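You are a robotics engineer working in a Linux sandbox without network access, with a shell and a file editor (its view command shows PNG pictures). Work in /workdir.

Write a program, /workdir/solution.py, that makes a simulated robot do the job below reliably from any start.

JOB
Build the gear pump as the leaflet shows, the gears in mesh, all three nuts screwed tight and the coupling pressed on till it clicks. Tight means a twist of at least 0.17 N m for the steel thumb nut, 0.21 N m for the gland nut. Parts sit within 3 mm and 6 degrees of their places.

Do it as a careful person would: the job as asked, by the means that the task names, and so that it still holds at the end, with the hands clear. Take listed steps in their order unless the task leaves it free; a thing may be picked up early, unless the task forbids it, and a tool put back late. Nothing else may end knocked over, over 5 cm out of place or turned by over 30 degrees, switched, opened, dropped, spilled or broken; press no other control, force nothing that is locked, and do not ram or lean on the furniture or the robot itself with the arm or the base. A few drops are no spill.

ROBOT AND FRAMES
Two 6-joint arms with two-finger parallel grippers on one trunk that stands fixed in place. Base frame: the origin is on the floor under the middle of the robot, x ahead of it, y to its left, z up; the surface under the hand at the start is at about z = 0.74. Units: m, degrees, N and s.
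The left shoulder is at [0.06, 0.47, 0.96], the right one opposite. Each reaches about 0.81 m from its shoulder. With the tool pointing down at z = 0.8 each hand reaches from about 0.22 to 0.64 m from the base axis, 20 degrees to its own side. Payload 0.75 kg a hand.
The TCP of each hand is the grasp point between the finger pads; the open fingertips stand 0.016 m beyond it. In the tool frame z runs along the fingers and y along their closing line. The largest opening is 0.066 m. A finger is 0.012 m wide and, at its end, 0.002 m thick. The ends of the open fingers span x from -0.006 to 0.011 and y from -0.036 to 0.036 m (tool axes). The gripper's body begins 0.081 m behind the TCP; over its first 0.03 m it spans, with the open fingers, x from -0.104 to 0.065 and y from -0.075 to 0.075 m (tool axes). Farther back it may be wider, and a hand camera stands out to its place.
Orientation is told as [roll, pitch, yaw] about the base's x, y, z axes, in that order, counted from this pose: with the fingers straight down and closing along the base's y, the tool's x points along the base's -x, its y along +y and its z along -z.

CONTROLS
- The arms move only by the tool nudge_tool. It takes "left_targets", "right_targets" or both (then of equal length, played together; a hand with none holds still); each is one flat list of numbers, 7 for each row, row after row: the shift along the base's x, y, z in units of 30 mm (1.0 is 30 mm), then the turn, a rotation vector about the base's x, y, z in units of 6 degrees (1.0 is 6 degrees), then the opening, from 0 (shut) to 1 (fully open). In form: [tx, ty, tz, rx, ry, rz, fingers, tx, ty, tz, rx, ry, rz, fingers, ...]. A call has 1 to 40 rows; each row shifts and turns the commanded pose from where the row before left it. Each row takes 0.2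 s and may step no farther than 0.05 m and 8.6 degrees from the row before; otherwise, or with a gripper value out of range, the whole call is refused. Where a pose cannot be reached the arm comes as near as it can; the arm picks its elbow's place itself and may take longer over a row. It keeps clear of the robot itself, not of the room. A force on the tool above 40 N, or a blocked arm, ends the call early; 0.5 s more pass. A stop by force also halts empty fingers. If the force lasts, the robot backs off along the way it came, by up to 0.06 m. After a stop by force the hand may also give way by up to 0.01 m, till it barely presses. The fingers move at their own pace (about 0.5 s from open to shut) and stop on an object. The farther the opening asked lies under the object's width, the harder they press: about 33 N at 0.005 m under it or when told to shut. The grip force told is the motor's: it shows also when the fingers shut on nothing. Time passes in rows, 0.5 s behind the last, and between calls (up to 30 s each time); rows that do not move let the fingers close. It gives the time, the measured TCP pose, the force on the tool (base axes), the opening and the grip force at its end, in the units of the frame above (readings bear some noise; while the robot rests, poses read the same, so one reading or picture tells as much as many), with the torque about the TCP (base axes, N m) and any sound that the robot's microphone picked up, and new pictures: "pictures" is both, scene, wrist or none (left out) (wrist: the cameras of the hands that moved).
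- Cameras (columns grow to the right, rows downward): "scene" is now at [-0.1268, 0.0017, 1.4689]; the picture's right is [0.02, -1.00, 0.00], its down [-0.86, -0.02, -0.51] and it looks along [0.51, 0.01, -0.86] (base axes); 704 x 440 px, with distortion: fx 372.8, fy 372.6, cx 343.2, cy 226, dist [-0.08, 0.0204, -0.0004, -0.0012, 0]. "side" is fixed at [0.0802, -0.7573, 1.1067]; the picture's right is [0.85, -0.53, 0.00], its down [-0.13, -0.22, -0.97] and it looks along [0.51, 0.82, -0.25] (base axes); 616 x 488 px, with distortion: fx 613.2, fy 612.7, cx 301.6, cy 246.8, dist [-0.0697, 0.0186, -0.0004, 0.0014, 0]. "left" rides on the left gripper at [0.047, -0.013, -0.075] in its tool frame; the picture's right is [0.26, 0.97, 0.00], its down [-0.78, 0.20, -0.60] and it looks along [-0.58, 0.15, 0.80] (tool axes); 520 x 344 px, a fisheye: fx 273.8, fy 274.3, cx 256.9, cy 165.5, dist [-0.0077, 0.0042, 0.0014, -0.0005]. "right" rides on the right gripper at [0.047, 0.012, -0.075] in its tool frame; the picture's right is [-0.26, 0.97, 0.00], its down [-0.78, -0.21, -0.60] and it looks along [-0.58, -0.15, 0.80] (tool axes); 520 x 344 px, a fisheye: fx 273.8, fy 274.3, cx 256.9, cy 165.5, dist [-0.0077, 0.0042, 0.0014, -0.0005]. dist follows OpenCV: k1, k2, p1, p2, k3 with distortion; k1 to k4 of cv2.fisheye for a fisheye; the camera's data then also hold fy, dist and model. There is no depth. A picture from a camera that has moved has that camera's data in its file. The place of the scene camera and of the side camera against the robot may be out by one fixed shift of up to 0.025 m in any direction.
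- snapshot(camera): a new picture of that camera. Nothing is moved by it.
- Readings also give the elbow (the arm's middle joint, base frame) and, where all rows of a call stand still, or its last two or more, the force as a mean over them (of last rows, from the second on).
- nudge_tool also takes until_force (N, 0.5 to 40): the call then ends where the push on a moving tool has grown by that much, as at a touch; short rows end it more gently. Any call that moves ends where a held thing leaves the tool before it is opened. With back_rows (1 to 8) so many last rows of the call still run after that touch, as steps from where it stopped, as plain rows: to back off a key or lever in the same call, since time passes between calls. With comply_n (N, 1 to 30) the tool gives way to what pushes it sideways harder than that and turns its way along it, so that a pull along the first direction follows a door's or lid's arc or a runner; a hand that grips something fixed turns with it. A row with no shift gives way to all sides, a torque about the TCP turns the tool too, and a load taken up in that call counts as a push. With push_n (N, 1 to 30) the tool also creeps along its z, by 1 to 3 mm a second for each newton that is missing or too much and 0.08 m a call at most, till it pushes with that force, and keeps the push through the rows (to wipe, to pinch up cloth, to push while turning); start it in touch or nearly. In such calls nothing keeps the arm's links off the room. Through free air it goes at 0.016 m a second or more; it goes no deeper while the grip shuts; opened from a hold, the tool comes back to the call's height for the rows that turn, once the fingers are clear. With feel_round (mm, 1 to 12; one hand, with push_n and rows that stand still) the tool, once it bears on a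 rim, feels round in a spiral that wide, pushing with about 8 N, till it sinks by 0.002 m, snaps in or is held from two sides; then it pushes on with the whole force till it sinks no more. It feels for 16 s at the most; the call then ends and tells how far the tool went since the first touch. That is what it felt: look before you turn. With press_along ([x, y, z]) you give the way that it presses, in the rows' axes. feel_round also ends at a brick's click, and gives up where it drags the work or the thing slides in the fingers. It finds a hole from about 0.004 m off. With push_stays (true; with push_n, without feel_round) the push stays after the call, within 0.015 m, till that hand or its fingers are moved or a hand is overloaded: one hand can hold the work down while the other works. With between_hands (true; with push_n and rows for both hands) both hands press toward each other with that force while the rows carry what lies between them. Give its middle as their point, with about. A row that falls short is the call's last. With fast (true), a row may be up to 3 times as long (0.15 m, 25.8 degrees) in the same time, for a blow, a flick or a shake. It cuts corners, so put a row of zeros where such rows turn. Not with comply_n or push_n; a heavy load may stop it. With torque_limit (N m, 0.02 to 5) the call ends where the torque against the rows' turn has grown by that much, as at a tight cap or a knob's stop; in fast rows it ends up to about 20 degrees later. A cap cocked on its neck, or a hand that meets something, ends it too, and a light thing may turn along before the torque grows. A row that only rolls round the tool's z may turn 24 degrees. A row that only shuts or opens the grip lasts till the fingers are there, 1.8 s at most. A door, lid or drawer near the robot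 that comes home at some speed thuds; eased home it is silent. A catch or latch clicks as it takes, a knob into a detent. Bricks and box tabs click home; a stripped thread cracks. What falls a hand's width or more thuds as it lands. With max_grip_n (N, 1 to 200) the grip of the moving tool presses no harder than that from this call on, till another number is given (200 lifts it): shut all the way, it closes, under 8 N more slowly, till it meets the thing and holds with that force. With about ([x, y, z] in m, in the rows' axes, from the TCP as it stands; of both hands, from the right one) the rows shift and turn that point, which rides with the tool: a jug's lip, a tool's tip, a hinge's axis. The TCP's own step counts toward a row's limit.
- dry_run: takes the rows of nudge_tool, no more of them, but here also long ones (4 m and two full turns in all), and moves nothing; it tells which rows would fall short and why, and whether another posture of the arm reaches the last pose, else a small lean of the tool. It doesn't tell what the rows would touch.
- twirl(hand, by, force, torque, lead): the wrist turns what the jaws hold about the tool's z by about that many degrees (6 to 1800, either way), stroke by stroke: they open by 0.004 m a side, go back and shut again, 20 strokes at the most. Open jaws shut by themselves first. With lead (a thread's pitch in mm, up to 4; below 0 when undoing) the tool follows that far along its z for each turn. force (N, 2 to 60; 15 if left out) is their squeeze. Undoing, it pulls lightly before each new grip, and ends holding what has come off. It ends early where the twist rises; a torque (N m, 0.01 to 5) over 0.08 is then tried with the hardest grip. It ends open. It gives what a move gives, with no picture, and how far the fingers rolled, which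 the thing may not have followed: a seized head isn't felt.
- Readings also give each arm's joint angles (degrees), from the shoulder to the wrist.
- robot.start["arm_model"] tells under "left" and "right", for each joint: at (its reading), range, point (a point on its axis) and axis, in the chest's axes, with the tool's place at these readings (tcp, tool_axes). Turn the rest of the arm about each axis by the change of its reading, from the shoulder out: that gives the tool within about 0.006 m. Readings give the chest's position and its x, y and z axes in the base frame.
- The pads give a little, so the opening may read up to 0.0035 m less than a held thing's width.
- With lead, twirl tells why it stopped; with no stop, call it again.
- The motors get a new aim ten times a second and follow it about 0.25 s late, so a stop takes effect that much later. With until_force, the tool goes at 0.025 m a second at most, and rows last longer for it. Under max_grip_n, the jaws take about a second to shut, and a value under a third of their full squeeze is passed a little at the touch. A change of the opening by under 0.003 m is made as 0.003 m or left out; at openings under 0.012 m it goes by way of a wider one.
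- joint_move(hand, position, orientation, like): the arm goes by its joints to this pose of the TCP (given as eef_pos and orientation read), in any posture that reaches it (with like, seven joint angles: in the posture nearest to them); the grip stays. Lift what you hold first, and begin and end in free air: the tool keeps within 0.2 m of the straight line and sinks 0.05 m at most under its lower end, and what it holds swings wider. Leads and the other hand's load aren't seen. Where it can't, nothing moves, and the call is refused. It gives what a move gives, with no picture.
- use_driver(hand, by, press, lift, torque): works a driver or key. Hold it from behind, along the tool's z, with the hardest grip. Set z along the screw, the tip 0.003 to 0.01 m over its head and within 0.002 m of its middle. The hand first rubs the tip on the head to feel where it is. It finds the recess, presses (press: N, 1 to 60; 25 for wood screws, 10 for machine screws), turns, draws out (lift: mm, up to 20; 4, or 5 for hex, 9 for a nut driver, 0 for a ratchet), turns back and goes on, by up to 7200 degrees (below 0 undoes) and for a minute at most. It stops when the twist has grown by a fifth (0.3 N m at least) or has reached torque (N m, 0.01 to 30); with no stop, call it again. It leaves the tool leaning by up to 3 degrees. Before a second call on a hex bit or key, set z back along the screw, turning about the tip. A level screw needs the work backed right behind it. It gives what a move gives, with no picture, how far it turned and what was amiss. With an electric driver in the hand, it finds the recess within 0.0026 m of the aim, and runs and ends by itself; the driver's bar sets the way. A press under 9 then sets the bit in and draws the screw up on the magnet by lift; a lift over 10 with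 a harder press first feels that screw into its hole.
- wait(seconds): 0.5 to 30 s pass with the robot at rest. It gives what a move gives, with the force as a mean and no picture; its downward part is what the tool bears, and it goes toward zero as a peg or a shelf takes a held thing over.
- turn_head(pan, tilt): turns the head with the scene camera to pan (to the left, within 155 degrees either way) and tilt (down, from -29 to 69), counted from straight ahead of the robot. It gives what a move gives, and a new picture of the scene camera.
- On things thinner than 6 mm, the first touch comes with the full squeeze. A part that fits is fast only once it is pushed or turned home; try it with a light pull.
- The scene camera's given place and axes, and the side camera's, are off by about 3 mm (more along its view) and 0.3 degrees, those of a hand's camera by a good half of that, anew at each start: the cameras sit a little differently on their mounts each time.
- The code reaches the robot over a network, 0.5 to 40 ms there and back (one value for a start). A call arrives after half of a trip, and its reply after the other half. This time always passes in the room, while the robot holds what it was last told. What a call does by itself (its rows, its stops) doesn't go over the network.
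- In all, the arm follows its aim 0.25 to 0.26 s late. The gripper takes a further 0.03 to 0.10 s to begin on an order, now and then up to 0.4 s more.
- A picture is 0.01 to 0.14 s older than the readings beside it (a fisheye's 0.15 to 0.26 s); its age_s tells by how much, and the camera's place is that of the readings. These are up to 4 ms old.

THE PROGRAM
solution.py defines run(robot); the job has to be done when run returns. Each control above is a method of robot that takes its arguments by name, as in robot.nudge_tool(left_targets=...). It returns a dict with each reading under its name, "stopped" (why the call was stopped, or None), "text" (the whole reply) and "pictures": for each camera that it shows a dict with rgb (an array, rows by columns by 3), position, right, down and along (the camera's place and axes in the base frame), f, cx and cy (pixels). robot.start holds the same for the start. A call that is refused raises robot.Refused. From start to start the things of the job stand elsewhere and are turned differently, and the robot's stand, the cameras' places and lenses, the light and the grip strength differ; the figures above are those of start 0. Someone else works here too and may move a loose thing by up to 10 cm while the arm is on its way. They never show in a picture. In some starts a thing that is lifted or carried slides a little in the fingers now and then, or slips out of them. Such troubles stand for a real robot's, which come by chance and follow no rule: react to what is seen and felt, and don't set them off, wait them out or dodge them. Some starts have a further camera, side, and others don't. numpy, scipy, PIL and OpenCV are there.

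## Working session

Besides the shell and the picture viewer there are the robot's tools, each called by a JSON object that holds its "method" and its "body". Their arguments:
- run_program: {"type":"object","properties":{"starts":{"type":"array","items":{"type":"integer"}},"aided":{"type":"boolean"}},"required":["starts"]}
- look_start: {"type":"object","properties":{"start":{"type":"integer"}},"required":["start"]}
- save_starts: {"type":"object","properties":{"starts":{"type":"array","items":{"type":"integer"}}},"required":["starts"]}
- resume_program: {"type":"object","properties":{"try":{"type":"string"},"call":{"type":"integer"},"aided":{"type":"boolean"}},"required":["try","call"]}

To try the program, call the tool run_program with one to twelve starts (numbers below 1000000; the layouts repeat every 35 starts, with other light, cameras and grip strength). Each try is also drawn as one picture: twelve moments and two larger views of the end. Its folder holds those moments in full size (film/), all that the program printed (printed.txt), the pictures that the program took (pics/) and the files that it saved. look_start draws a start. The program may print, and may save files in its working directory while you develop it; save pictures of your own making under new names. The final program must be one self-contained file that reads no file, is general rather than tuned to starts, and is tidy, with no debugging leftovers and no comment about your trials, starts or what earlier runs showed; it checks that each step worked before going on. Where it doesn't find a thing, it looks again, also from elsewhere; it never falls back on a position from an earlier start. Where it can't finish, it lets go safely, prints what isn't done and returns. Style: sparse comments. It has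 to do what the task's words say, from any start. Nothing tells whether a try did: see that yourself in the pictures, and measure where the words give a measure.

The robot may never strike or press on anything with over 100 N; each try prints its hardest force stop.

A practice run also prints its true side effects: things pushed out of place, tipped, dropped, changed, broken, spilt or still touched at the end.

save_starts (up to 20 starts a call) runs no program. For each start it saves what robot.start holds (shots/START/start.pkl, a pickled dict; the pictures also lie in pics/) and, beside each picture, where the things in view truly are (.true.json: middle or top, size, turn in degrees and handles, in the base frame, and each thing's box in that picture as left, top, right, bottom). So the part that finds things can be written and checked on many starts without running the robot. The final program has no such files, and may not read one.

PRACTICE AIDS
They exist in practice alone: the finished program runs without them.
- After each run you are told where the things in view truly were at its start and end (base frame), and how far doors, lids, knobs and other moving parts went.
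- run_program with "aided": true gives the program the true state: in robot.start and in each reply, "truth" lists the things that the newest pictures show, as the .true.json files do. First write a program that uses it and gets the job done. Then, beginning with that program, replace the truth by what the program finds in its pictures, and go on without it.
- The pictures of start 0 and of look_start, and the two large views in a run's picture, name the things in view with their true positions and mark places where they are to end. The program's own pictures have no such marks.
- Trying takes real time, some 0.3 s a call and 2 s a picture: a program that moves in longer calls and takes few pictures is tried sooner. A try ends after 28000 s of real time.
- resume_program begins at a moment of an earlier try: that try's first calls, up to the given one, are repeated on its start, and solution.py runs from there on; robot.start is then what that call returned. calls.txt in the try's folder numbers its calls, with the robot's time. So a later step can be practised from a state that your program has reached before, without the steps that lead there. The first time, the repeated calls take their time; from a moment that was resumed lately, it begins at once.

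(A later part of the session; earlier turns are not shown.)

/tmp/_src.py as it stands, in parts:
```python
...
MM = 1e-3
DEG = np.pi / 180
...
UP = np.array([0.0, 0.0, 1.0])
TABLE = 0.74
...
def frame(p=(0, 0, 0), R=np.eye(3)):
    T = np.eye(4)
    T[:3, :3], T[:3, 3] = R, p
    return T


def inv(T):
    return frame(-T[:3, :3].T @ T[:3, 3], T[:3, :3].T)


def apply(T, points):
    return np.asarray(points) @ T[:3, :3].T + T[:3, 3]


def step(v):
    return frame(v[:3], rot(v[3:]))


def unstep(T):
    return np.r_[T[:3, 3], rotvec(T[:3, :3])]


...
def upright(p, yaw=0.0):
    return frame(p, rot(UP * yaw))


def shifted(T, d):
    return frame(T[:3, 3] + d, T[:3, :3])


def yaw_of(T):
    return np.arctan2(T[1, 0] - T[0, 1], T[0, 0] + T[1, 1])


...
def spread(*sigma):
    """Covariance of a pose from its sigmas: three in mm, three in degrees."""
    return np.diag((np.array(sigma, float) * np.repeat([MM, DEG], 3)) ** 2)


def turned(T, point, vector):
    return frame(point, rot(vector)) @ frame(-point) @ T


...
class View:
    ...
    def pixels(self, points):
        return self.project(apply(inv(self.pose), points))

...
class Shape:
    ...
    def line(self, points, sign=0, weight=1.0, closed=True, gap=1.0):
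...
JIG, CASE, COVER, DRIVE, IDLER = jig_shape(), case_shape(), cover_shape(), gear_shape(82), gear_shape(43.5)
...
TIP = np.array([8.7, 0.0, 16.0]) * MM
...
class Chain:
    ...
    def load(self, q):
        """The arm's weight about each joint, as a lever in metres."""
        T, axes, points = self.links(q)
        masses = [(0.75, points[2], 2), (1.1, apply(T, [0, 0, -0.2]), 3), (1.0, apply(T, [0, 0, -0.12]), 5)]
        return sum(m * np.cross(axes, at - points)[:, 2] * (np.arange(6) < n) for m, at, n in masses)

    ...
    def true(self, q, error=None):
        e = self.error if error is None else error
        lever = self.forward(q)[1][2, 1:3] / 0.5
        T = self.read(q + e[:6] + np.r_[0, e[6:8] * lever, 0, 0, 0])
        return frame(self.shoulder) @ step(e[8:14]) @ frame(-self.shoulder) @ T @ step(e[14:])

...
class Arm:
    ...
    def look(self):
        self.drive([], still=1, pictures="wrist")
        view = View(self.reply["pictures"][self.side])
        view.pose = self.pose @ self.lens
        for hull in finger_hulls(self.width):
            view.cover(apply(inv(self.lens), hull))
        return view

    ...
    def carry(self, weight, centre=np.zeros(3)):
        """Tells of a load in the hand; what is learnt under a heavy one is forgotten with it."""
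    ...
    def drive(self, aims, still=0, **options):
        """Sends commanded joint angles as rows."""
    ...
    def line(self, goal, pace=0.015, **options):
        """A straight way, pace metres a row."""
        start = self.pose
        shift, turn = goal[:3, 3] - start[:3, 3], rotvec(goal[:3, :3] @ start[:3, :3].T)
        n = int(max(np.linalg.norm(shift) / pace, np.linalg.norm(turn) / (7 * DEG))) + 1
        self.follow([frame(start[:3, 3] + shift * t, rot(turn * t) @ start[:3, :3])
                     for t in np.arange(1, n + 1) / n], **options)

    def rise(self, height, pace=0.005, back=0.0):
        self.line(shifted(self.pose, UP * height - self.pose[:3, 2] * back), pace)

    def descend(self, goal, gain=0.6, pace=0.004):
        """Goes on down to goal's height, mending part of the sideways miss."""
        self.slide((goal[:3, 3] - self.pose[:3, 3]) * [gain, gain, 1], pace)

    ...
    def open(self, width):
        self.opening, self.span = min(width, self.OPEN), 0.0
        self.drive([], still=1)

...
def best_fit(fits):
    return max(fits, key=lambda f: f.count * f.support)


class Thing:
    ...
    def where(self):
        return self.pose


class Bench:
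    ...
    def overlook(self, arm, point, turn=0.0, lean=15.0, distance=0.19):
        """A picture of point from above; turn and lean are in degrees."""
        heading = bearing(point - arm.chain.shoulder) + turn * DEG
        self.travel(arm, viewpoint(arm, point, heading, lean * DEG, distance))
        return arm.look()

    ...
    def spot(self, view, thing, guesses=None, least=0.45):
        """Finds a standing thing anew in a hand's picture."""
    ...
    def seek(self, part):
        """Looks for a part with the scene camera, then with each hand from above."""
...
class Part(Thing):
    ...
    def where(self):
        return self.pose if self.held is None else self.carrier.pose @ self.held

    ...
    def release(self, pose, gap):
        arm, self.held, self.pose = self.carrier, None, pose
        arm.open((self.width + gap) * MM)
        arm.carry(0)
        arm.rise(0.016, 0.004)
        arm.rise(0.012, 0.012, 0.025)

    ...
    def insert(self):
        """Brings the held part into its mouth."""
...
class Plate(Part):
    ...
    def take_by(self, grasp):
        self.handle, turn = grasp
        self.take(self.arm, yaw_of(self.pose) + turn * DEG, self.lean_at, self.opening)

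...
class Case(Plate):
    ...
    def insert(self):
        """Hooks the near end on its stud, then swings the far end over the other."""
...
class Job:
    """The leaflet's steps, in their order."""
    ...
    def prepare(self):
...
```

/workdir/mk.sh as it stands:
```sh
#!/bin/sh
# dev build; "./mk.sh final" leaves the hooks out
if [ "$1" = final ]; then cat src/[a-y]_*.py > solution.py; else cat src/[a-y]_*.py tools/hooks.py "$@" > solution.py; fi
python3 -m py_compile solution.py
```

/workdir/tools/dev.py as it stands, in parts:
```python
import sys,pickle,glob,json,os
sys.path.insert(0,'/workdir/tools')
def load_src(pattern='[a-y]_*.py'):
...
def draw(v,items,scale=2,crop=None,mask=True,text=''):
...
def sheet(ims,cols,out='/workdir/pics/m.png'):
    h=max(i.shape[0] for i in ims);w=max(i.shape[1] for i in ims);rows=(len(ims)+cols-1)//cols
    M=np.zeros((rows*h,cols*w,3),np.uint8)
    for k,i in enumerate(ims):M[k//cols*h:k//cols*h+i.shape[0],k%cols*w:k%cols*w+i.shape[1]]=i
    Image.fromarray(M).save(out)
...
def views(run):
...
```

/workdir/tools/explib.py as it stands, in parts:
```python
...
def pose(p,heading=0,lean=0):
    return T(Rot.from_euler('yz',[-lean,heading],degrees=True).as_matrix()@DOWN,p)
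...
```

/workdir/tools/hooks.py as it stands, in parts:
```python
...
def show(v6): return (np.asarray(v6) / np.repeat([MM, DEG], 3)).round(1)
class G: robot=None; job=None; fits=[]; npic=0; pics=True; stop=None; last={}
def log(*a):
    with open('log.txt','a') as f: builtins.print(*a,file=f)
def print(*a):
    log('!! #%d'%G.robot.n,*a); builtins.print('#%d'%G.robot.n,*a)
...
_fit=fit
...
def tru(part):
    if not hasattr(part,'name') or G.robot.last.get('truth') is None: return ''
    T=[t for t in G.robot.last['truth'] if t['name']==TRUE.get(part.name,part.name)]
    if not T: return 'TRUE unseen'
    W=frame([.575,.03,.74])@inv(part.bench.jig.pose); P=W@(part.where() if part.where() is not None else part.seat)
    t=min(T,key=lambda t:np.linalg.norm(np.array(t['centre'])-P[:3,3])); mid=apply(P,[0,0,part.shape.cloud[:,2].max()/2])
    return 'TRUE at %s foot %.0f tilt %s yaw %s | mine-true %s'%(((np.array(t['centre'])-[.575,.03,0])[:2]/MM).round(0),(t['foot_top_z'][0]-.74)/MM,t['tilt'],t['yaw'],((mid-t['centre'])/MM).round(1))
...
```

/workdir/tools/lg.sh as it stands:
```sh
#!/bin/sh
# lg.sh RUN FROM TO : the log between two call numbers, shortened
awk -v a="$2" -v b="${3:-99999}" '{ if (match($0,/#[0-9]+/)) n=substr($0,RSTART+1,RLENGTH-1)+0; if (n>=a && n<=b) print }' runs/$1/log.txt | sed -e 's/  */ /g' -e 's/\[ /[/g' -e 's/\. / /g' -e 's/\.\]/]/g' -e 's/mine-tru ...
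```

```bash
cd /workdir && cat > tools/dj.py <<'E'
import sys,pickle,numpy as np
np.set_printoptions(precision=2,suppress=True,linewidth=220,floatmode='fixed',sign=' ')
D=np.pi/180
fh=open(f'/workdir/runs/{sys.argv[1]}/drive.pkl','rb');a,b=int(sys.argv[2]),int(sys.argv[3]);last=None
while True:
    try:d=pickle.load(fh)
    except EOFError:break
    if a<=d['n']<=b and d['rows']:
        dq=(d['q']-last['q'])/D if last else np.zeros(6)
        k=[0,1,2,4]
        print(d['n'],d['by'][:9].ljust(9),'q',(d['q']/D)[[1,2,4]].round(1),'dq',dq[k],'lead',((d['aim']-d['q'])/D)[k],'m',(d['m']/D)[[1,2,4]],'h',(d['h']/D)[[1,2,4]],'F',d['F'].round().astype(int))
    last=d
E
python3 tools/dj.py 043_start2 349 377; echo; python3 tools/dj.py 043_start2 217 234
```

```text
350 line/cros q [ 20.60  98.90  26.30] dq [  0.01 -12.59  -3.99   7.37] lead [ 0.01 -2.82 -1.14 -0.05] m [-1.90 -0.85 -0.24] h [ 1.07  0.38  0.15] F [  2   2 -12]
351 cross/tra q [ 52.00  43.50  39.30] dq [ 24.12  31.47 -55.36  12.99] lead [-0.19 -0.75 -2.24  0.23] m [-2.45 -0.93 -0.50] h [ 1.35  0.38  0.15] F [-15 -16  -5]
352 line/hove q [ 54.20  44.60  36.40] dq [-0.42  2.11  1.04 -2.94] lead [-0.19 -1.12 -0.81 -0.67] m [-2.49 -0.98 -0.51] h [ 1.35  0.38  0.14] F [-4 -5 -3]
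354 line/hove q [ 55.10  44.60  35.40] dq [-0.00  0.91  0.07 -0.88] lead [ 0.13 -1.18 -0.55 -1.06] m [-2.55 -1.01 -0.55] h [ 1.35  0.38  0.15] F [-10 -10  -3]
356 peck/inse q [ 55.40  42.60  35.70] dq [-0.01  0.35 -2.01  0.27] lead [-0.09 -2.88 -0.18 -1.06] m [-2.50 -1.02 -0.60] h [ 1.36  0.38  0.15] F [10 10 -6]
357 peck/inse q [ 56.30  44.60  32.50] dq [-0.02  0.89  2.03 -3.21] lead [-0.07 -1.00 -0.03 -0.74] m [-2.50 -1.02 -0.61] h [ 1.36  0.38  0.15] F [ 1  2  1]
358 peck/inse q [ 56.40  43.50  35.30] dq [-0.05  0.09 -1.10  2.83] lead [-0.20 -3.87 -2.03  0.20] m [-2.50 -1.01 -0.59] h [ 1.36  0.38  0.15] F [  9   9 -14]
359 peck/inse q [ 56.40  41.70  36.70] dq [-0.06 -0.02 -1.80  1.38] lead [ 0.01 -2.49 -0.90 -0.64] m [-2.51 -1.02 -0.59] h [ 1.36  0.38  0.15] F [-7 -7 -8]
360 peck/inse q [ 56.40  43.90  33.80] dq [-0.00 -0.04  2.19 -2.89] lead [ 0.16 -2.42  0.55 -1.51] m [-2.50 -1.01 -0.60] h [ 1.36  0.38  0.15] F [ 9  9 -4]
361 peck/inse q [ 56.40  45.00  30.90] dq [-0.02  0.03  1.08 -2.91] lead [-0.10 -0.95  0.33 -0.73] m [-2.51 -1.02 -0.62] h [ 1.36  0.38  0.15] F [ 1  1  4]
362 peck/inse q [ 56.30  42.00  37.10] dq [ 0.09 -0.12 -3.01  6.26] lead [ 0.13 -3.68 -0.98 -0.28] m [-2.50 -1.01 -0.59] h [ 1.36  0.38  0.15] F [  6   5 -11]
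363 peck/inse q [ 56.60  43.60  33.90] dq [ 0.09  0.36  1.69 -3.24] lead [ 0.05 -1.35  0.42 -0.32] m [-2.51 -1.01 -0.60] h [ 1.36  0.38  0.15] F [ 10  10   4]
364 peck/inse q [ 56.90  41.10  38.30] dq [ 0.01  0.26 -2.51  4.36] lead [-0.10 -1.32 -0.96 -0.28] m [-2.50 -1.01 -0.58] h [ 1.36  0.38  0.15] F [-16 -16  -4]
365 peck/inse q [ 56.90  42.40  36.20] dq [ 0.03  0.02  1.28 -2.06] lead [-0.13 -3.84  0.22 -0.81] m [-2.50 -1.01 -0.58] h [ 1.36  0.38  0.15] F [22 22 -7]
366 peck/inse q [ 57.00  41.00  38.30] dq [-0.02  0.10 -1.45  2.05] lead [-0.08 -1.16 -1.33 -0.01] m [-2.50 -1.01 -0.58] h [ 1.36  0.38  0.15] F [-16 -16  -3]
367 peck/inse q [ 57.10  42.50  36.10] dq [-0.00  0.09  1.53 -2.18] lead [-0.08 -2.57  0.02 -0.82] m [-2.50 -1.01 -0.58] h [ 1.36  0.38  0.15] F [11 12 -4]
368 peck/inse q [ 57.10  44.30  33.50] dq [ 0.01 -0.04  1.80 -2.57] lead [-0.07 -3.91 -0.62 -0.48] m [-2.50 -1.01 -0.59] h [ 1.36  0.38  0.15] F [ 23  22 -11]
369 line/inse q [ 57.00  44.50  33.10] dq [-0.03 -0.01  0.21 -0.41] lead [-0.29 -2.46 -1.25 -0.21] m [-2.50 -1.01 -0.59] h [ 1.36  0.38  0.15] F [-2 -1 -7]
370 line/inse q [ 57.60  44.30  32.40] dq [ 0.01  0.58 -0.22 -0.69] lead [-0.12 -1.10 -0.81 -0.47] m [-2.51 -1.01 -0.60] h [ 1.36  0.38  0.15] F [-7 -6 -2]
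371 line/inse q [ 57.90  44.10  31.30] dq [ 0.02  0.33 -0.17 -1.08] lead [-0.18 -0.50 -1.47  0.15] m [-2.51 -1.01 -0.61] h [ 1.36  0.38  0.15] F [-8 -8  2]
372 line/inse q [ 60.00  42.20  32.30] dq [-0.10  2.06 -1.92  0.97] lead [-0.06 -1.34 -0.81 -0.50] m [-2.52 -1.01 -0.59] h [ 1.37  0.38  0.15] F [-18 -16  -3]
373 line/inse q [ 60.20  42.50  31.40] dq [ 0.04  0.22  0.32 -0.88] lead [-0.11 -1.10 -0.33 -0.43] m [-2.53 -1.01 -0.60] h [ 1.37  0.38  0.15] F [ 0  0  1]
374 line/inse q [ 60.30  42.70  30.90] dq [ 0.03  0.04  0.17 -0.52] lead [-0.11 -0.55 -0.69 -0.16] m [-2.53 -1.01 -0.60] h [ 1.37  0.38  0.15] F [-3 -3  4]
375 line/inse q [ 60.60  42.00  30.90] dq [-0.09  0.36 -0.64  0.05] lead [-0.02 -0.30 -1.04 -0.58] m [-2.53 -1.01 -0.60] h [ 1.37  0.38  0.15] F [-12 -11   5]
376 line/inse q [ 61.20  41.30  30.40] dq [-0.05  0.57 -0.76 -0.54] lead [ 0.03  0.05 -0.96 -0.44] m [-2.54 -1.01 -0.61] h [ 1.37  0.38  0.15] F [-20 -20  10]
377 line/inse q [ 62.20  39.70  30.50] dq [-0.03  1.00 -1.56  0.11] lead [ 0.01  0.43 -1.01 -0.04] m [-2.55 -1.02 -0.61] h [ 1.38  0.38  0.15] F [-21 -18  11]

217 line/rise q [  31.20  110.20   26.60] dq [ 0.02 -4.51  0.35 -0.07] lead [-0.03 -2.79 -0.15 -0.14] m [-1.77 -0.60  0.16] h [ 0.97  0.37  0.14] F [  7   5 -14]
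219 line/cros q [  20.60  108.30   29.40] dq [  0.01 -10.53  -1.90   2.85] lead [-0.00 -2.75 -0.76 -0.10] m [-1.75 -0.70 -0.05] h [ 0.95  0.37  0.14] F [  3   1 -13]
220 cross/tra q [ 52.80  49.60  51.70] dq [ 13.36  32.20 -58.76  22.25] lead [-0.18 -0.56 -2.26  0.25] m [-2.40 -0.80 -0.25] h [ 1.24  0.37  0.14] F [-12 -16  -5]
221 line/hove q [ 54.50  50.20  50.10] dq [-0.39  1.73  0.66 -1.58] lead [-0.16 -0.96 -1.05 -0.27] m [-2.33 -0.84 -0.29] h [ 1.25  0.37  0.14] F [-4 -4 -2]
223 line/hove q [ 55.00  47.10  49.30] dq [-3.43  0.45 -3.15 -0.84] lead [ 0.06 -0.98 -1.41 -0.26] m [-2.43 -0.91 -0.44] h [ 1.25  0.37  0.15] F [-15 -16  -4]
225 line/rake q [ 56.40  46.70  48.60] dq [ 0.01  1.31 -0.29 -0.70] lead [-0.01 -0.99 -1.40 -0.65] m [-2.33 -0.88 -0.42] h [ 1.26  0.36  0.14] F [-14 -14  -2]
226 rake/inse q [ 57.10  46.10  48.00] dq [ 0.04  0.78 -0.59 -0.54] lead [-0.03 -0.86 -0.49 -0.60] m [-2.32 -0.91 -0.46] h [ 1.26  0.36  0.15] F [-13 -16   1]
227 slide/rak q [ 58.00  45.10  48.20] dq [-0.01  0.83 -0.98  0.21] lead [-0.04 -1.17 -0.45 -0.44] m [-2.32 -0.91 -0.46] h [ 1.26  0.36  0.15] F [-10 -12  -2]
228 insert/pu q [ 62.80  35.60  56.40] dq [ 0.89  4.88 -9.49  8.18] lead [ 0.22 -1.09 -1.29 -0.17] m [-2.35 -0.91 -0.43] h [ 1.28  0.36  0.15] F [-12 -14  -3]
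230 line/inse q [ 62.90  37.10  54.70] dq [-0.05  0.07  1.46 -1.77] lead [-0.01 -2.37 -0.92 -0.29] m [-2.35 -0.90 -0.43] h [ 1.28  0.36  0.15] F [ 1  1 -7]
232 line/cros q [ 62.80  35.20  57.30] dq [-0.02 -0.10 -1.86  2.60] lead [-0.02 -2.35 -1.01 -0.33] m [-2.35 -0.90 -0.42] h [ 1.28  0.36  0.15] F [-7 -8 -7]
234 line/cros q [ 62.70  34.00  58.00] dq [-0.12 -0.12 -1.18  0.79] lead [-0.17 -2.27 -0.14 -0.58] m [-2.36 -0.91 -0.43] h [ 1.28  0.36  0.15] F [-4 -3 -4]
```

```bash
cd /workdir && cat > tools/crop.py <<'E'
"""crop.py RUN:n,n,n RUN:n ... [-c cols] [-w half] [-s scale] -> pics/m.png : fits redrawn, cropped around the fitted thing"""
import sys;sys.path.insert(0,'/workdir/tools')
from dev import *
import dev
args=sys.argv[1:];opt={'-c':4,'-w':60,'-s':3,'-r':0}
for k in opt:
    if k in args:i=args.index(k);opt[k]=float(args[i+1]);del args[i:i+2]
ims=[]
for a in args:
    run,ns=a.split(':');V={m['n']:m for m in views(run)}
    for n in map(int,ns.split(',')):
        m=V[n];v=m['view']();things=[(getattr(dev,s),p) for s,p in m['things']];scr=[(getattr(dev,s),p) for s,p in m['screens']]
        c=v.pixels(apply(m['found']@things[0][1],things[0][0].cloud).mean(0)[None])[0].astype(int);w=int(opt['-w'])
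        x0,y0=np.clip(c[0]-w,0,max(0,v.rgb.shape[1]-2*w)),np.clip(c[1]-w,0,max(0,v.rgb.shape[0]-2*w))
        for items in ([[]] if opt['-r'] else [])+[[(m['found'],things,scr)]]:
            ims.append(draw(v,items,opt['-s'],(x0,y0,x0+2*w,y0+2*w),text='%s %d %.2f'%(run[-3:],n,m['support'])))
sheet(ims,int(opt['-c']))
E
python3 tools/crop.py 043_start0:38,40 043_start3:37,39,41,49 043_start1:39,41 -r 1 -w 50 -s 3.5
```

```text
(no output)
```

View /workdir/pics/m.png

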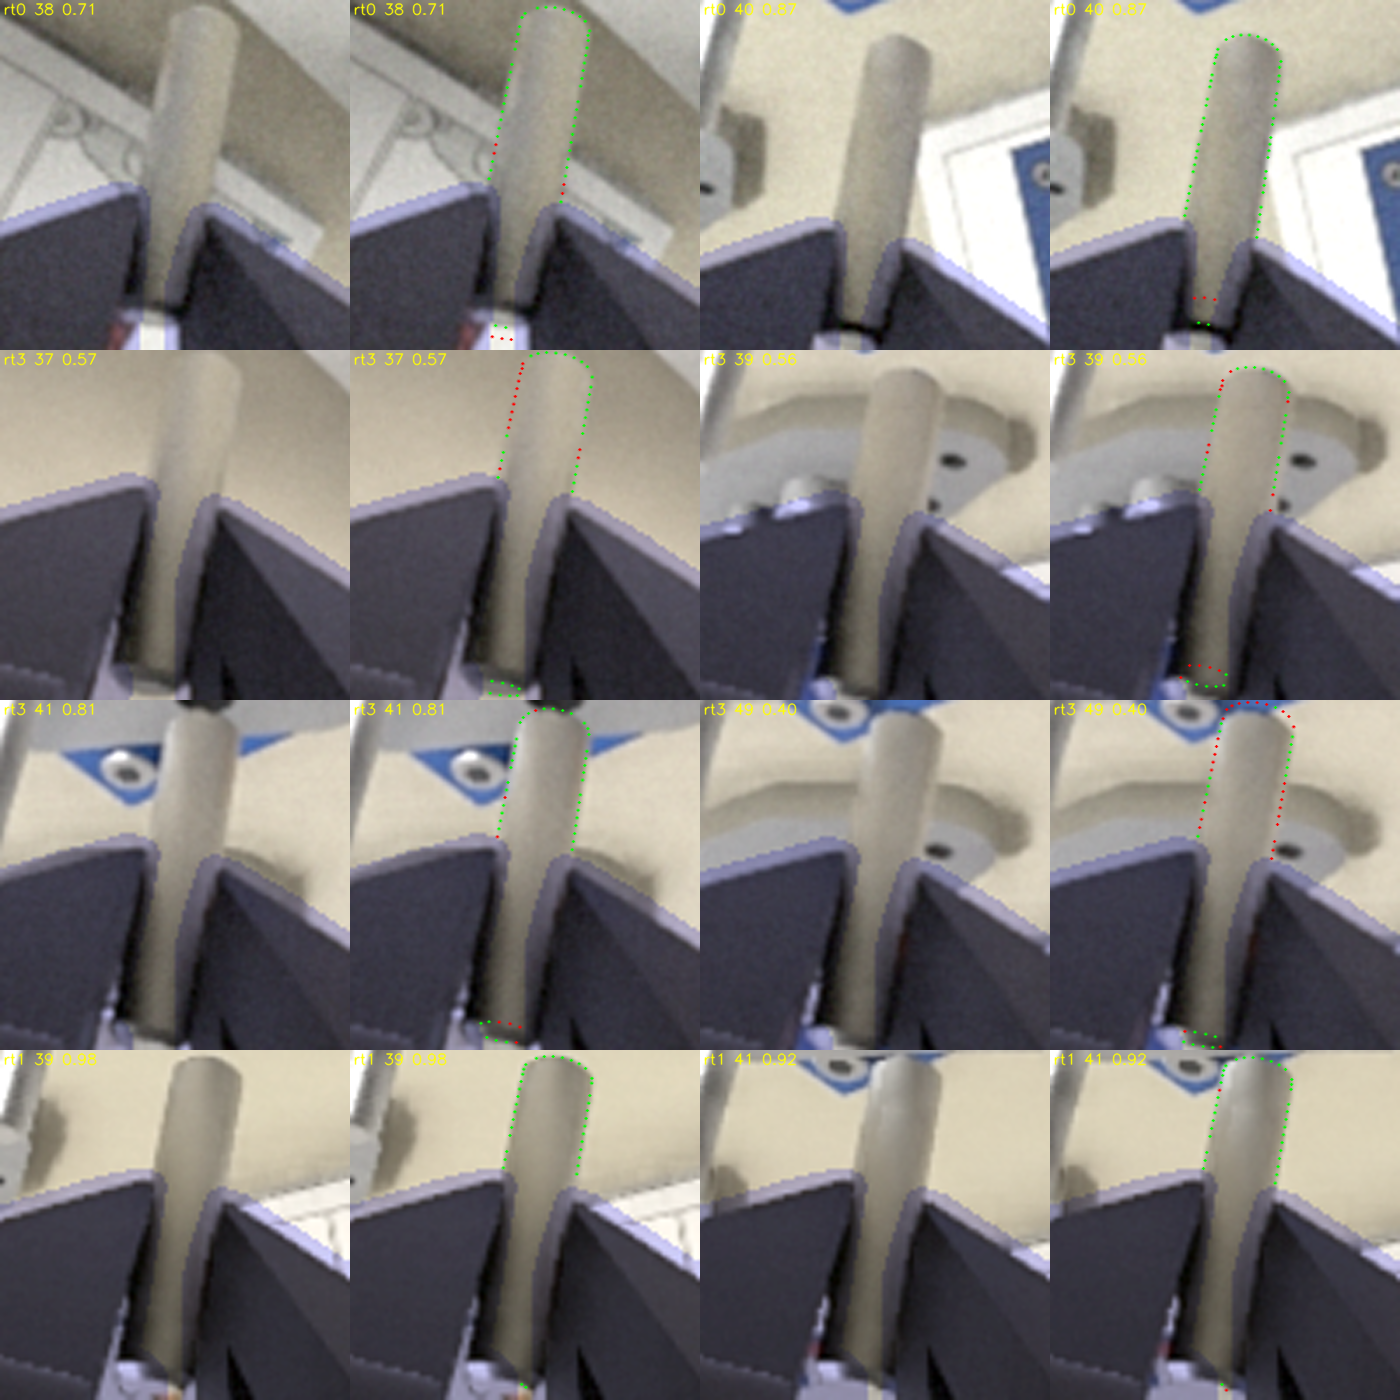

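```bash
cd /workdir
cat > exp29.py <<'E'
G.pics=False
def build(s):
    s.prepare(); B=s.bench; p=s.todo[4]; A=p.arm
    C=[(45,2.5,0),(45,2.5,4),(45,2.5,7),(45,6,0),(45,6,3),(45,6,5.5),(48,4,6),(48,8,3),(45,2.5,-4),(42,5,4),(45,9,2)]
    np.random.default_rng(int(B.jig.pose[0,3]*1e6)).shuffle(C)
    for lean,z,dx in C:
        try:
            p.lean_at,p.grip=lean*DEG,z
            view=B.overlook(A,p.pose[:3,3]); p.doubt=4; B.spot(view,p); y0=yaw_of(p.pose); P0=p.pose
            p.take_by(((dx,-46),0)); W=p.where(); rel=apply(inv(W)@A.pose,TIP)/MM; w=A.width/MM
            A.carry(p.weight,apply(p.held,UP*.008)); A.rise(.02); A.rise(.03,.015)
            out=[]
            for k in range(2):
                v=A.look(); pv=frame(np.array([0,-46,10])*MM); g=p.where()@pv
                f=best_fit(_fit(v,g@step(np.r_[0,0,0,np.array([-2.6,-8.9,-4.3])*t*DEG]),spread(1.5,1,1.5,3,4,2),[(CASE,inv(pv))],(),8,3) for t in(-.7,0,.5,1,1.5))
                out.append('%s %.2f'%(show(unstep(inv(g)@f.pose)),f.support))
                if k==0: A.line(turned(A.pose,A.chain.shoulder,UP*.06),.03); A.line(turned(A.pose,A.chain.shoulder,UP*-.06),.03)
            log('TRIAL',lean,z,dx,'tip',rel.round(1),'w %.1f'%w,'yaw on shut %.1f'%((yaw_of(W)-y0)/DEG),out,tru(p)[:50])
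            p.held=inv(A.pose)@f.pose@inv(pv); place=upright([*P0[:2,3],TABLE],y0)
            A.line(shifted(place,UP*.012)@inv(p.held)); A.descend(shifted(place,UP*-.003)@inv(p.held),pace=.003)
            p.release(upright([*p.where()[:2,3],TABLE],yaw_of(p.where())),12)
        except Trouble as t:
            log('TRIAL',lean,z,dx,'trouble',t)
            if p.held is not None: p.release(None,12)
            if p.pose is None: B.seek(p)
Job.build=build
E
./mk.sh exp29.py; for n in 0 1 2 3 4 5 6 7 8 9; do python3 - $n <<'E'
import json,sys,numpy as np
T=json.load(open(f'/workdir/shots/{sys.argv[1]}/pics/000_scene.true.json'))['things']
t=[t for t in T if t['name']=='gear case'][0];print(sys.argv[1],t['centre'],t['yaw'],round(np.hypot(t['centre'][0]-.06,t['centre'][1]-.046+.47),3))
E
done
```

```text
0 [0.494, -0.177, 0.748] -93.0 0.499
1 [0.494, -0.134, 0.748] -99.0 0.522
2 [0.513, -0.19, 0.748] -94.0 0.51
3 [0.531, -0.183, 0.748] -92.0 0.529
4 [0.507, -0.213, 0.748] -103.0 0.494
5 [0.531, -0.209, 0.748] -91.0 0.518
6 [0.506, -0.133, 0.748] -101.0 0.533
7 [0.515, -0.181, 0.748] -99.0 0.516
8 [0.514, -0.227, 0.748] -82.0 0.495
9 [0.51, -0.162, 0.748] -99.0 0.521
```

{"method": "run_program", "body": {"starts": [1,4,6], "aided": true}}

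```text
start 1: the program ran to its end; ended at 510 s after 336 calls; force stops 0; side effects: none; picture: runs/044_start1/film.png
truly, at the start (base frame, m): dowel pin middle [0.585, 0.25, 0.76], turned -90.0 degrees; dowel pin middle [0.585, 0.202, 0.76], turned -90.0 degrees; carbon bush middle [0.387, 0.159, 0.747], turned -94.0 degrees; carbon bush middle [0.509, 0.17, 0.747], turned -68.0 degrees; gear case middle [0.494, -0.134, 0.748], turned -99.0 degrees; drive gear middle [0.585, 0.364, 0.785], turned -79.0 degrees; idler gear middle [0.585, 0.304, 0.766], turned -79.0 degrees; pump cover middle [0.642, -0.192, 0.752], turned -85.0 degrees; shaft seal middle [0.517, 0.283, 0.747], turned -63.0 degrees; steel thumb nut middle [0.422, -0.124, 0.75], turned -103.0 degrees; steel thumb nut middle [0.359, -0.165, 0.75], turned -108.0 degrees; gland nut middle [0.358, -0.248, 0.75], turned -76.0 degrees; shaft coupling middle [0.405, 0.337, 0.752], turned -57.0 degrees
truly, at the end (base frame, m): dowel pin middle [0.585, 0.25, 0.76], turned -90.0 degrees; dowel pin middle [0.585, 0.202, 0.76], turned -90.0 degrees; carbon bush middle [0.387, 0.159, 0.747], turned -94.0 degrees; carbon bush middle [0.509, 0.17, 0.747], turned -68.0 degrees; gear case middle [0.505, -0.131, 0.748], turned -103.0 degrees; drive gear middle [0.585, 0.364, 0.785], turned -79.0 degrees; idler gear middle [0.585, 0.304, 0.766], turned -79.0 degrees; pump cover middle [0.642, -0.192, 0.752], turned -85.0 degrees; shaft seal middle [0.517, 0.283, 0.747], turned -63.0 degrees; steel thumb nut middle [0.422, -0.124, 0.75], turned -103.0 degrees; steel thumb nut middle [0.359, -0.165, 0.75], turned -108.0 degrees; gland nut middle [0.358, -0.248, 0.75], turned -76.0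 degrees; shaft coupling middle [0.405, 0.337, 0.752], turned -57.0 degrees
#336 not done: bush, bush, dowel pin, dowel pin, gear case, drive gear, idler gear, cover, thumb nut, thumb nut, seal, gland nut, coupling

start 4: the program ran to its end; ended at 472 s after 318 calls; force stops 0; side effects: none; picture: runs/044_start4/film.png
truly, at the start (base frame, m): dowel pin middle [0.585, 0.25, 0.76], turned -90.0 degrees; dowel pin middle [0.585, 0.202, 0.76], turned -90.0 degrees; carbon bush middle [0.575, 0.151, 0.747], turned -97.0 degrees; carbon bush middle [0.409, 0.178, 0.747], turned -98.0 degrees; gear case middle [0.507, -0.213, 0.748], turned -103.0 degrees; drive gear middle [0.585, 0.364, 0.785], turned -79.0 degrees; idler gear middle [0.585, 0.304, 0.766], turned -79.0 degrees; pump cover middle [0.625, -0.217, 0.752], turned -81.0 degrees; shaft seal middle [0.441, 0.31, 0.747], turned -107.0 degrees; steel thumb nut middle [0.417, -0.064, 0.75], turned -68.0 degrees; steel thumb nut middle [0.495, -0.09, 0.75], turned -57.0 degrees; gland nut middle [0.318, -0.166, 0.75], turned -97.0 degrees; shaft coupling middle [0.422, 0.229, 0.752], turned -72.0 degrees
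truly, at the end (base frame, m): dowel pin middle [0.585, 0.25, 0.76], turned -90.0 degrees; dowel pin middle [0.585, 0.202, 0.76], turned -90.0 degrees; carbon bush middle [0.575, 0.151, 0.747], turned -97.0 degrees; carbon bush middle [0.409, 0.178, 0.747], turned -98.0 degrees; gear case middle [0.43, -0.19, 0.748], turned -95.0 degrees; drive gear middle [0.585, 0.364, 0.785], turned -79.0 degrees; idler gear middle [0.585, 0.304, 0.766], turned -79.0 degrees; pump cover middle [0.625, -0.217, 0.752], turned -81.0 degrees; shaft seal middle [0.441, 0.31, 0.747], turned -107.0 degrees; steel thumb nut middle [0.417, -0.064, 0.75], turned -68.0 degrees; steel thumb nut middle [0.495, -0.09, 0.75], turned -57.0 degrees; gland nut middle [0.318, -0.166, 0.75], turned -97.0 degrees; shaft coupling middle [0.422, 0.229, 0.752], turned -72.0 degrees
#318 not done: bush, bush, dowel pin, dowel pin, gear case, drive gear, idler gear, cover, thumb nut, thumb nut, seal, gland nut, coupling

start 6: the program ran to its end; ended at 502 s after 333 calls; force stops 0; side effects: none; picture: runs/044_start6/film.png
truly, at the start (base frame, m): dowel pin middle [0.585, 0.25, 0.76], turned -90.0 degrees; dowel pin middle [0.585, 0.202, 0.76], turned -90.0 degrees; carbon bush middle [0.507, 0.135, 0.747], turned -82.0 degrees; carbon bush middle [0.438, 0.111, 0.747], turned -80.0 degrees; gear case middle [0.506, -0.133, 0.748], turned -101.0 degrees; drive gear middle [0.585, 0.364, 0.785], turned -79.0 degrees; idler gear middle [0.585, 0.304, 0.766], turned -79.0 degrees; pump cover middle [0.649, -0.207, 0.752], turned -78.0 degrees; shaft seal middle [0.392, 0.286, 0.747], turned -119.0 degrees; steel thumb nut middle [0.361, -0.031, 0.75], turned -57.0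 degrees; steel thumb nut middle [0.392, -0.114, 0.75], turned -70.0 degrees; gland nut middle [0.388, -0.273, 0.75], turned -59.0 degrees; shaft coupling middle [0.436, 0.256, 0.752], turned -57.0 degrees
truly, at the end (base frame, m): dowel pin middle [0.585, 0.25, 0.76], turned -90.0 degrees; dowel pin middle [0.585, 0.202, 0.76], turned -90.0 degrees; carbon bush middle [0.507, 0.135, 0.747], turned -82.0 degrees; carbon bush middle [0.438, 0.111, 0.747], turned -80.0 degrees; gear case middle [0.502, -0.142, 0.748], turned -102.0 degrees; drive gear middle [0.585, 0.364, 0.785], turned -79.0 degrees; idler gear middle [0.585, 0.304, 0.766], turned -79.0 degrees; pump cover middle [0.649, -0.207, 0.752], turned -78.0 degrees; shaft seal middle [0.392, 0.286, 0.747], turned -119.0 degrees; steel thumb nut middle [0.361, -0.031, 0.75], turned -57.0 degrees; steel thumb nut middle [0.392, -0.114, 0.75], turned -70.0 degrees; gland nut middle [0.388, -0.273, 0.75], turned -59.0 degrees; shaft coupling middle [0.436, 0.256, 0.752], turned -57.0 degrees
#333 not done: bush, bush, dowel pin, dowel pin, gear case, drive gear, idler gear, cover, thumb nut, thumb nut, seal, gland nut, coupling
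```

```bash
cd /workdir; grep -h TRIAL runs/044_start*/log.txt | sed -e 's/  */ /g' -e 's/\[ /[/g' -e 's/TRUE at.*foot/foot/' | sort | cut -c7-200; grep -h -B6 -A3 "trouble" runs/044_start4/log.txt | cut -c1-170 | head -40
```

```text
42 5 4 tip [2.9 -45.3 4.7] w 42.1 yaw on shut -0.3 ['[0.2 0.8 -1.4 -2.8 -10.8 -4.6] 0.86', '[-2.2 -0.2 -0.5 -5.7 -17.1 -11. ] 0.22'] foot 30 tilt 30 yaw -117.0 |
42 5 4 tip [3.4 -45.4 5. ] w 41.6 yaw on shut -1.4 ['[0.6 0.4 -0.5 -1.4 -3.4 -1.8] 0.91', '[0.6 0.4 -0.6 -1.4 -3.4 -1.8] 0.90'] foot 45 tilt 4 yaw -104.0 | 
42 5 4 tip [3.6 -45.5 5.4] w 41.6 yaw on shut -1.6 ['[0.7 0.4 -0.7 -1.7 -5.4 -2. ] 0.80', '[0.7 0.5 -0.7 -1.7 -5.5 -2. ] 0.80'] foot 42 tilt 6 yaw -98.0 | m
45 2.5 -4 trouble the right hand holds nothing
45 2.5 -4 trouble the right hand holds nothing
45 2.5 -4 trouble the right hand holds nothing
45 2.5 0 tip [2.2 -45.2 4.9] w 42.8 yaw on shut 1.5 ['[0.4 0.9 -1.3 -3.3 -11.2 -5.7] 0.87', '[0.3 0.9 -1.3 -3.4 -11.4 -5.8] 0.85'] foot 36 tilt 12 yaw -110.0 |
45 2.5 0 tip [2.2 -45.3 5.2] w 42.7 yaw on shut 1.1 ['[0.6 0.5 -0.5 -1.7 -4.9 -3.3] 0.93', '[0.6 0.5 -0.6 -1.6 -4.9 -3.2] 0.92'] foot 43 tilt 5 yaw -103.0 | 
45 2.5 0 tip [2.5 -45.4 5.2] w 42.6 yaw on shut 1.2 ['[0.5 0.5 -0.8 -2.1 -5.9 -3.8] 0.85', '[0.4 0.5 -0.8 -2.2 -6. -3.8] 0.83'] foot 40 tilt 7 yaw -103.0 | 
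45 2.5 4 tip [3.8 -44.7 4.2] w 43.5 yaw on shut -0.3 ['[0.3 1.3 -1.1 -3.4 -9.2 -5.5] 0.93', '[0.3 1.3 -1.1 -3.4 -9.2 -5.4] 0.92'] foot 36 tilt 10 yaw -105.0 |
45 2.5 4 tip [4.4 -44.3 3.5] w 44.5 yaw on shut -0.1 ['[-0.3 1.4 -1.5 -1.2 -6.3 -5.2] 0.85', '[-0.4 1.5 -1.5 -1.2 -6.3 -5.3] 0.84'] foot 42 tilt 6 yaw -104.0 | 
45 2.5 4 trouble the right hand holds nothing
45 2.5 7 tip [4.9 -43.9 3.3] w 44.5 yaw on shut -0.7 ['[0.2 1.9 -1.6 -1.4 -7.5 -4.8] 0.81', '[0.3 1.9 -1.6 -1.4 -7.6 -4.8] 0.80'] foot 41 tilt 8 yaw -100.0 | 
45 2.5 7 tip [5.3 -43.9 3.2] w 44.6 yaw on shut -0.9 ['[0.6 1.8 -1.5 -1.6 -6.4 -3.9] 0.91', '[0.6 1.8 -1.5 -1.6 -6.4 -3.9] 0.91'] foot 40 tilt 7 yaw -100.0 | 
45 2.5 7 tip [5.6 -43.9 3.3] w 44.6 yaw on shut -1.0 ['[0.6 1.8 -1.6 -1.6 -6.4 -4.2] 0.82', '[0.6 1.8 -1.6 -1.6 -6.4 -4.2] 0.82'] foot 40 tilt 7 yaw -105.0 | 
45 6 0 tip [0.4 -45.8 7.4] w 41.2 yaw on shut 1.2 ['[0.1 0.3 -0.8 -1.8 -6.5 -2.7] 0.81', '[0. 0.3 -0.8 -1.8 -6.6 -2.8] 0.80'] foot 40 tilt 7 yaw -100.0 | 
45 6 0 tip [0.7 -45.9 7.4] w 41.0 yaw on shut 0.4 ['[0.3 0.1 -0.3 -0.6 -2. -1. ] 0.92', '[0.3 0.1 -0.3 -0.6 -2. -1. ] 0.92'] foot 46 tilt 2 yaw -100.0 | 
45 6 0 tip [0.8 -46. 7.6] w 40.9 yaw on shut 0.9 ['[0.1 0.1 -0.2 -0.4 -1.1 -0.6] 0.87', '[0.2 0.1 -0.2 -0.4 -1.4 -0.7] 0.86'] foot 48 tilt 1 yaw -101.0 | 
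45 6 3 tip [1.4 -45.9 7.7] w 40.9 yaw on shut -0.3 ['[0.3 0.2 -0.3 -1.6 -4.5 -1.3] 0.86', '[0.4 0.2 -0.4 -1.5 -4.6 -1.2] 0.85'] foot 44 tilt 4 yaw -104.0 | 
45 6 3 tip [1.8 -45.7 6.9] w 41.3 yaw on shut -0.2 ['[0.2 0.4 -0.8 -2.9 -8.6 -3.5] 0.80', '[0.2 0.5 -0.8 -2.9 -8.7 -3.5] 0.79'] foot 35 tilt 9 yaw -103.0 | 
45 6 3 tip [2. -45.6 6.2] w 41.6 yaw on shut 0.3 ['[0.4 0.3 -0.4 -1.3 -3.8 -2.1] 0.93', '[0.4 0.3 -0.4 -1.3 -3.8 -2.1] 0.93'] foot 43 tilt 4 yaw -101.0 | 
45 6 5.5 tip [3.8 -45.6 7. ] w 40.8 yaw on shut -3.6 ['[-0.1 0. 0.1 -0.1 -0. -0.1] 0.94', '[-0.1 0. 0.1 -0.1 -0.1 -0.1] 0.94'] foot 48 tilt 0 yaw -104.0 | 
45 6 5.5 tip [4.1 -45.3 6.3] w 41.3 yaw on shut -2.9 ['[-0.1 0.2 -0.1 -0.5 -1. -1.1] 0.86', '[-0.1 0.3 -0.1 -0.5 -1.1 -1.1] 0.86'] foot 48 tilt 1 yaw -102.0 | 
45 6 5.5 tip [4.6 -45.3 6.1] w 41.3 yaw on shut -2.6 ['[0.3 0.3 -0.3 -0.5 -1.3 -1.2] 0.89', '[0.3 0.3 -0.3 -0.5 -1.3 -1.2] 0.88'] foot 48 tilt 2 yaw -104.0 | 
45 9 2 tip [0.9 -46.3 9.5] w 40.0 yaw on shut 0.3 ['[-0.3 0.8 -2.7 -1.7 2.8 -0.4] 0.80', '[-0.3 0.8 -2.7 -1.7 2.8 -0.5] 0.82'] foot 43 tilt 3 yaw -101.0 | 
45 9 2 trouble the gear case isn't where it was
45 9 2 trouble the right hand holds nothing
48 4 6 tip [5.3 -44.2 4.5] w 44.6 yaw on shut -0.1 ['[0.6 1.5 -1.5 -1.6 -4.1 -4. ] 0.89', '[0.5 1.6 -1.5 -1.7 -4.2 -4.1] 0.87'] foot 41 tilt 5 yaw -105.0 | 
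48 4 6 tip [5.3 -44.2 4.6] w 44.0 yaw on shut -1.1 ['[0.7 1.4 -1.1 -1.6 -5. -3.6] 0.94', '[0.7 1.5 -1.1 -1.6 -5.1 -3.6] 0.94'] foot 41 tilt 5 yaw -107.0 | 
48 4 6 tip [5.6 -43.8 4.1] w 44.9 yaw on shut -0.8 ['[1.7 2.3 -4.3 -2.2 -12.2 -6.6] 0.83', '[1.8 2.3 -4.4 -2.3 -12.9 -6.8] 0.80'] foot 33 tilt 13 yaw -102.0 |
48 4 6 trouble the right hand holds nothing
48 8 3 tip [1.7 -45.9 8.1] w 40.8 yaw on shut -0.1 ['[-0.5 -1.2 -2.5 2.3 7.7 2.1] 0.31', '[-0.3 0.6 -2.4 0.7 3.5 2.3] 0.32'] foot 35 tilt 5 yaw -99.0 | m
48 8 3 tip [2. -46.3 9.7] w 40.2 yaw on shut -1.0 ['[-0.3 0.8 -2.7 -2.6 3.1 -1.1] 0.83', '[0.4 0.8 -2.8 -1.2 1.7 0.8] 0.42'] foot 37 tilt 4 yaw -99.0 | m
48 8 3 trouble the right hand holds nothing
  take #128 gear case right heading -11 lean 45 put None [ 498.8 -220.   -10.8]
    fit #132 spot gear case [ 2.1 -0.1  1.1 -0.  -0.2 -0.3] 0.96 325 pic 30 ok TRUE at [ -78. -244.] foot 0 tilt 0 yaw -101.0 | mine-true [ 1.7 -1.  -0.1]
    fit #135 spot gear case [-0.2  0.7  0.1  0.1 -0.1  0.1] 0.95 400 pic 31 ok TRUE at [ -78. -244.] foot 0 tilt 0 yaw -101.0 | mine-true [ 1.7 -0.2  0. ]
    fit #138 spot gear case [ 0.6 -0.2 -0.3 -0.  -0.1 -0.1] 0.88 359 pic 32 ok TRUE at [ -78. -244.] foot 0 tilt 0 yaw -101.0 | mine-true [ 2.2 -0.5 -0.3]
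    fit #140 spot gear case [-0.4  0.8  0.1  0.1  0.   1.7] 0.87 347 pic 33 ok TRUE at [ -78. -243.] foot 0 tilt 0 yaw -99.0 | mine-true [ 1.9 -0.7 -0.1]
   # 141 nudge_tool | stopped in row 6 (right hand): the held thing left the tool; the commanded pose is now the measured one
TRIAL 45 2.5 -4 trouble the right hand holds nothing
  release #142 gear case
    survey #149 bush [411. 172.   0.] TRUE at [-166.  148.] foot 0 tilt 0 yaw -98.0 | mine-true [-0.5 -0.6 -0.2]
    survey #149 bush [576.  143.5   0. ] TRUE at [  0. 121.] foot 0 tilt 0 yaw -97.0 | mine-true [-1.5 -2.  -0.2]
--
    fit #267 spot gear case [ 0.3  0.2 -0.1  0.   0.   0.2] 0.85 343 pic 58 ok TRUE at [ -84. -234.] foot 0 tilt 0 yaw -98.0 | mine-true [ 2.1 -0.3 -0.1]
TRIAL 48 8 3 tip [  1.7 -45.9   8.1] w 40.8 yaw on shut -0.1 ['[-0.5 -1.2 -2.5  2.3  7.7  2.1] 0.31', '[-0.3  0.6 -2.4  0.7  3.5  2.3] 0.32'] TRUE at [ -84. -232.] foot 3
  release #275 gear case
    fit #282 spot gear case [-0.  -0.4 -1.  -0.1  0.  -2.5] 0.85 258 pic 59 ok TRUE at [ -82. -233.] foot 0 tilt 0 yaw -102.0 | mine-true [-0.4 -0.9 -1. ]
  take #282 gear case right heading -12 lean 45 put None [ 494.8 -209.3  -11.9]
    fit #286 spot gear case [ 0.2  0.1  0.2  0.  -0.   0. ] 0.04 12 pic 60 NO TRUE at [-142. -220.] foot 0 tilt 0 yaw -95.0 | mine-true [ 59.6 -13.9  -1. ]
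TRIAL 45 9 2 trouble the gear case isn't where it was
    survey #290 bush [411. 172.   0.] TRUE at [-166.  148.] foot 0 tilt 0 yaw -98.0 | mine-true [-0.5 -0.6 -0.2]
    survey #290 bush [576.  143.5   0. ] TRUE at [  0. 121.] foot 0 tilt 0 yaw -97.0 | mine-true [-1.5 -2.  -0.2]
    survey #290 gear case [ 435.7 -195.5   -5.2] TRUE at [-142. -220.] foot 0 tilt 0 yaw -95.0 | mine-true [ 0.6 -0.1  0. ]
```

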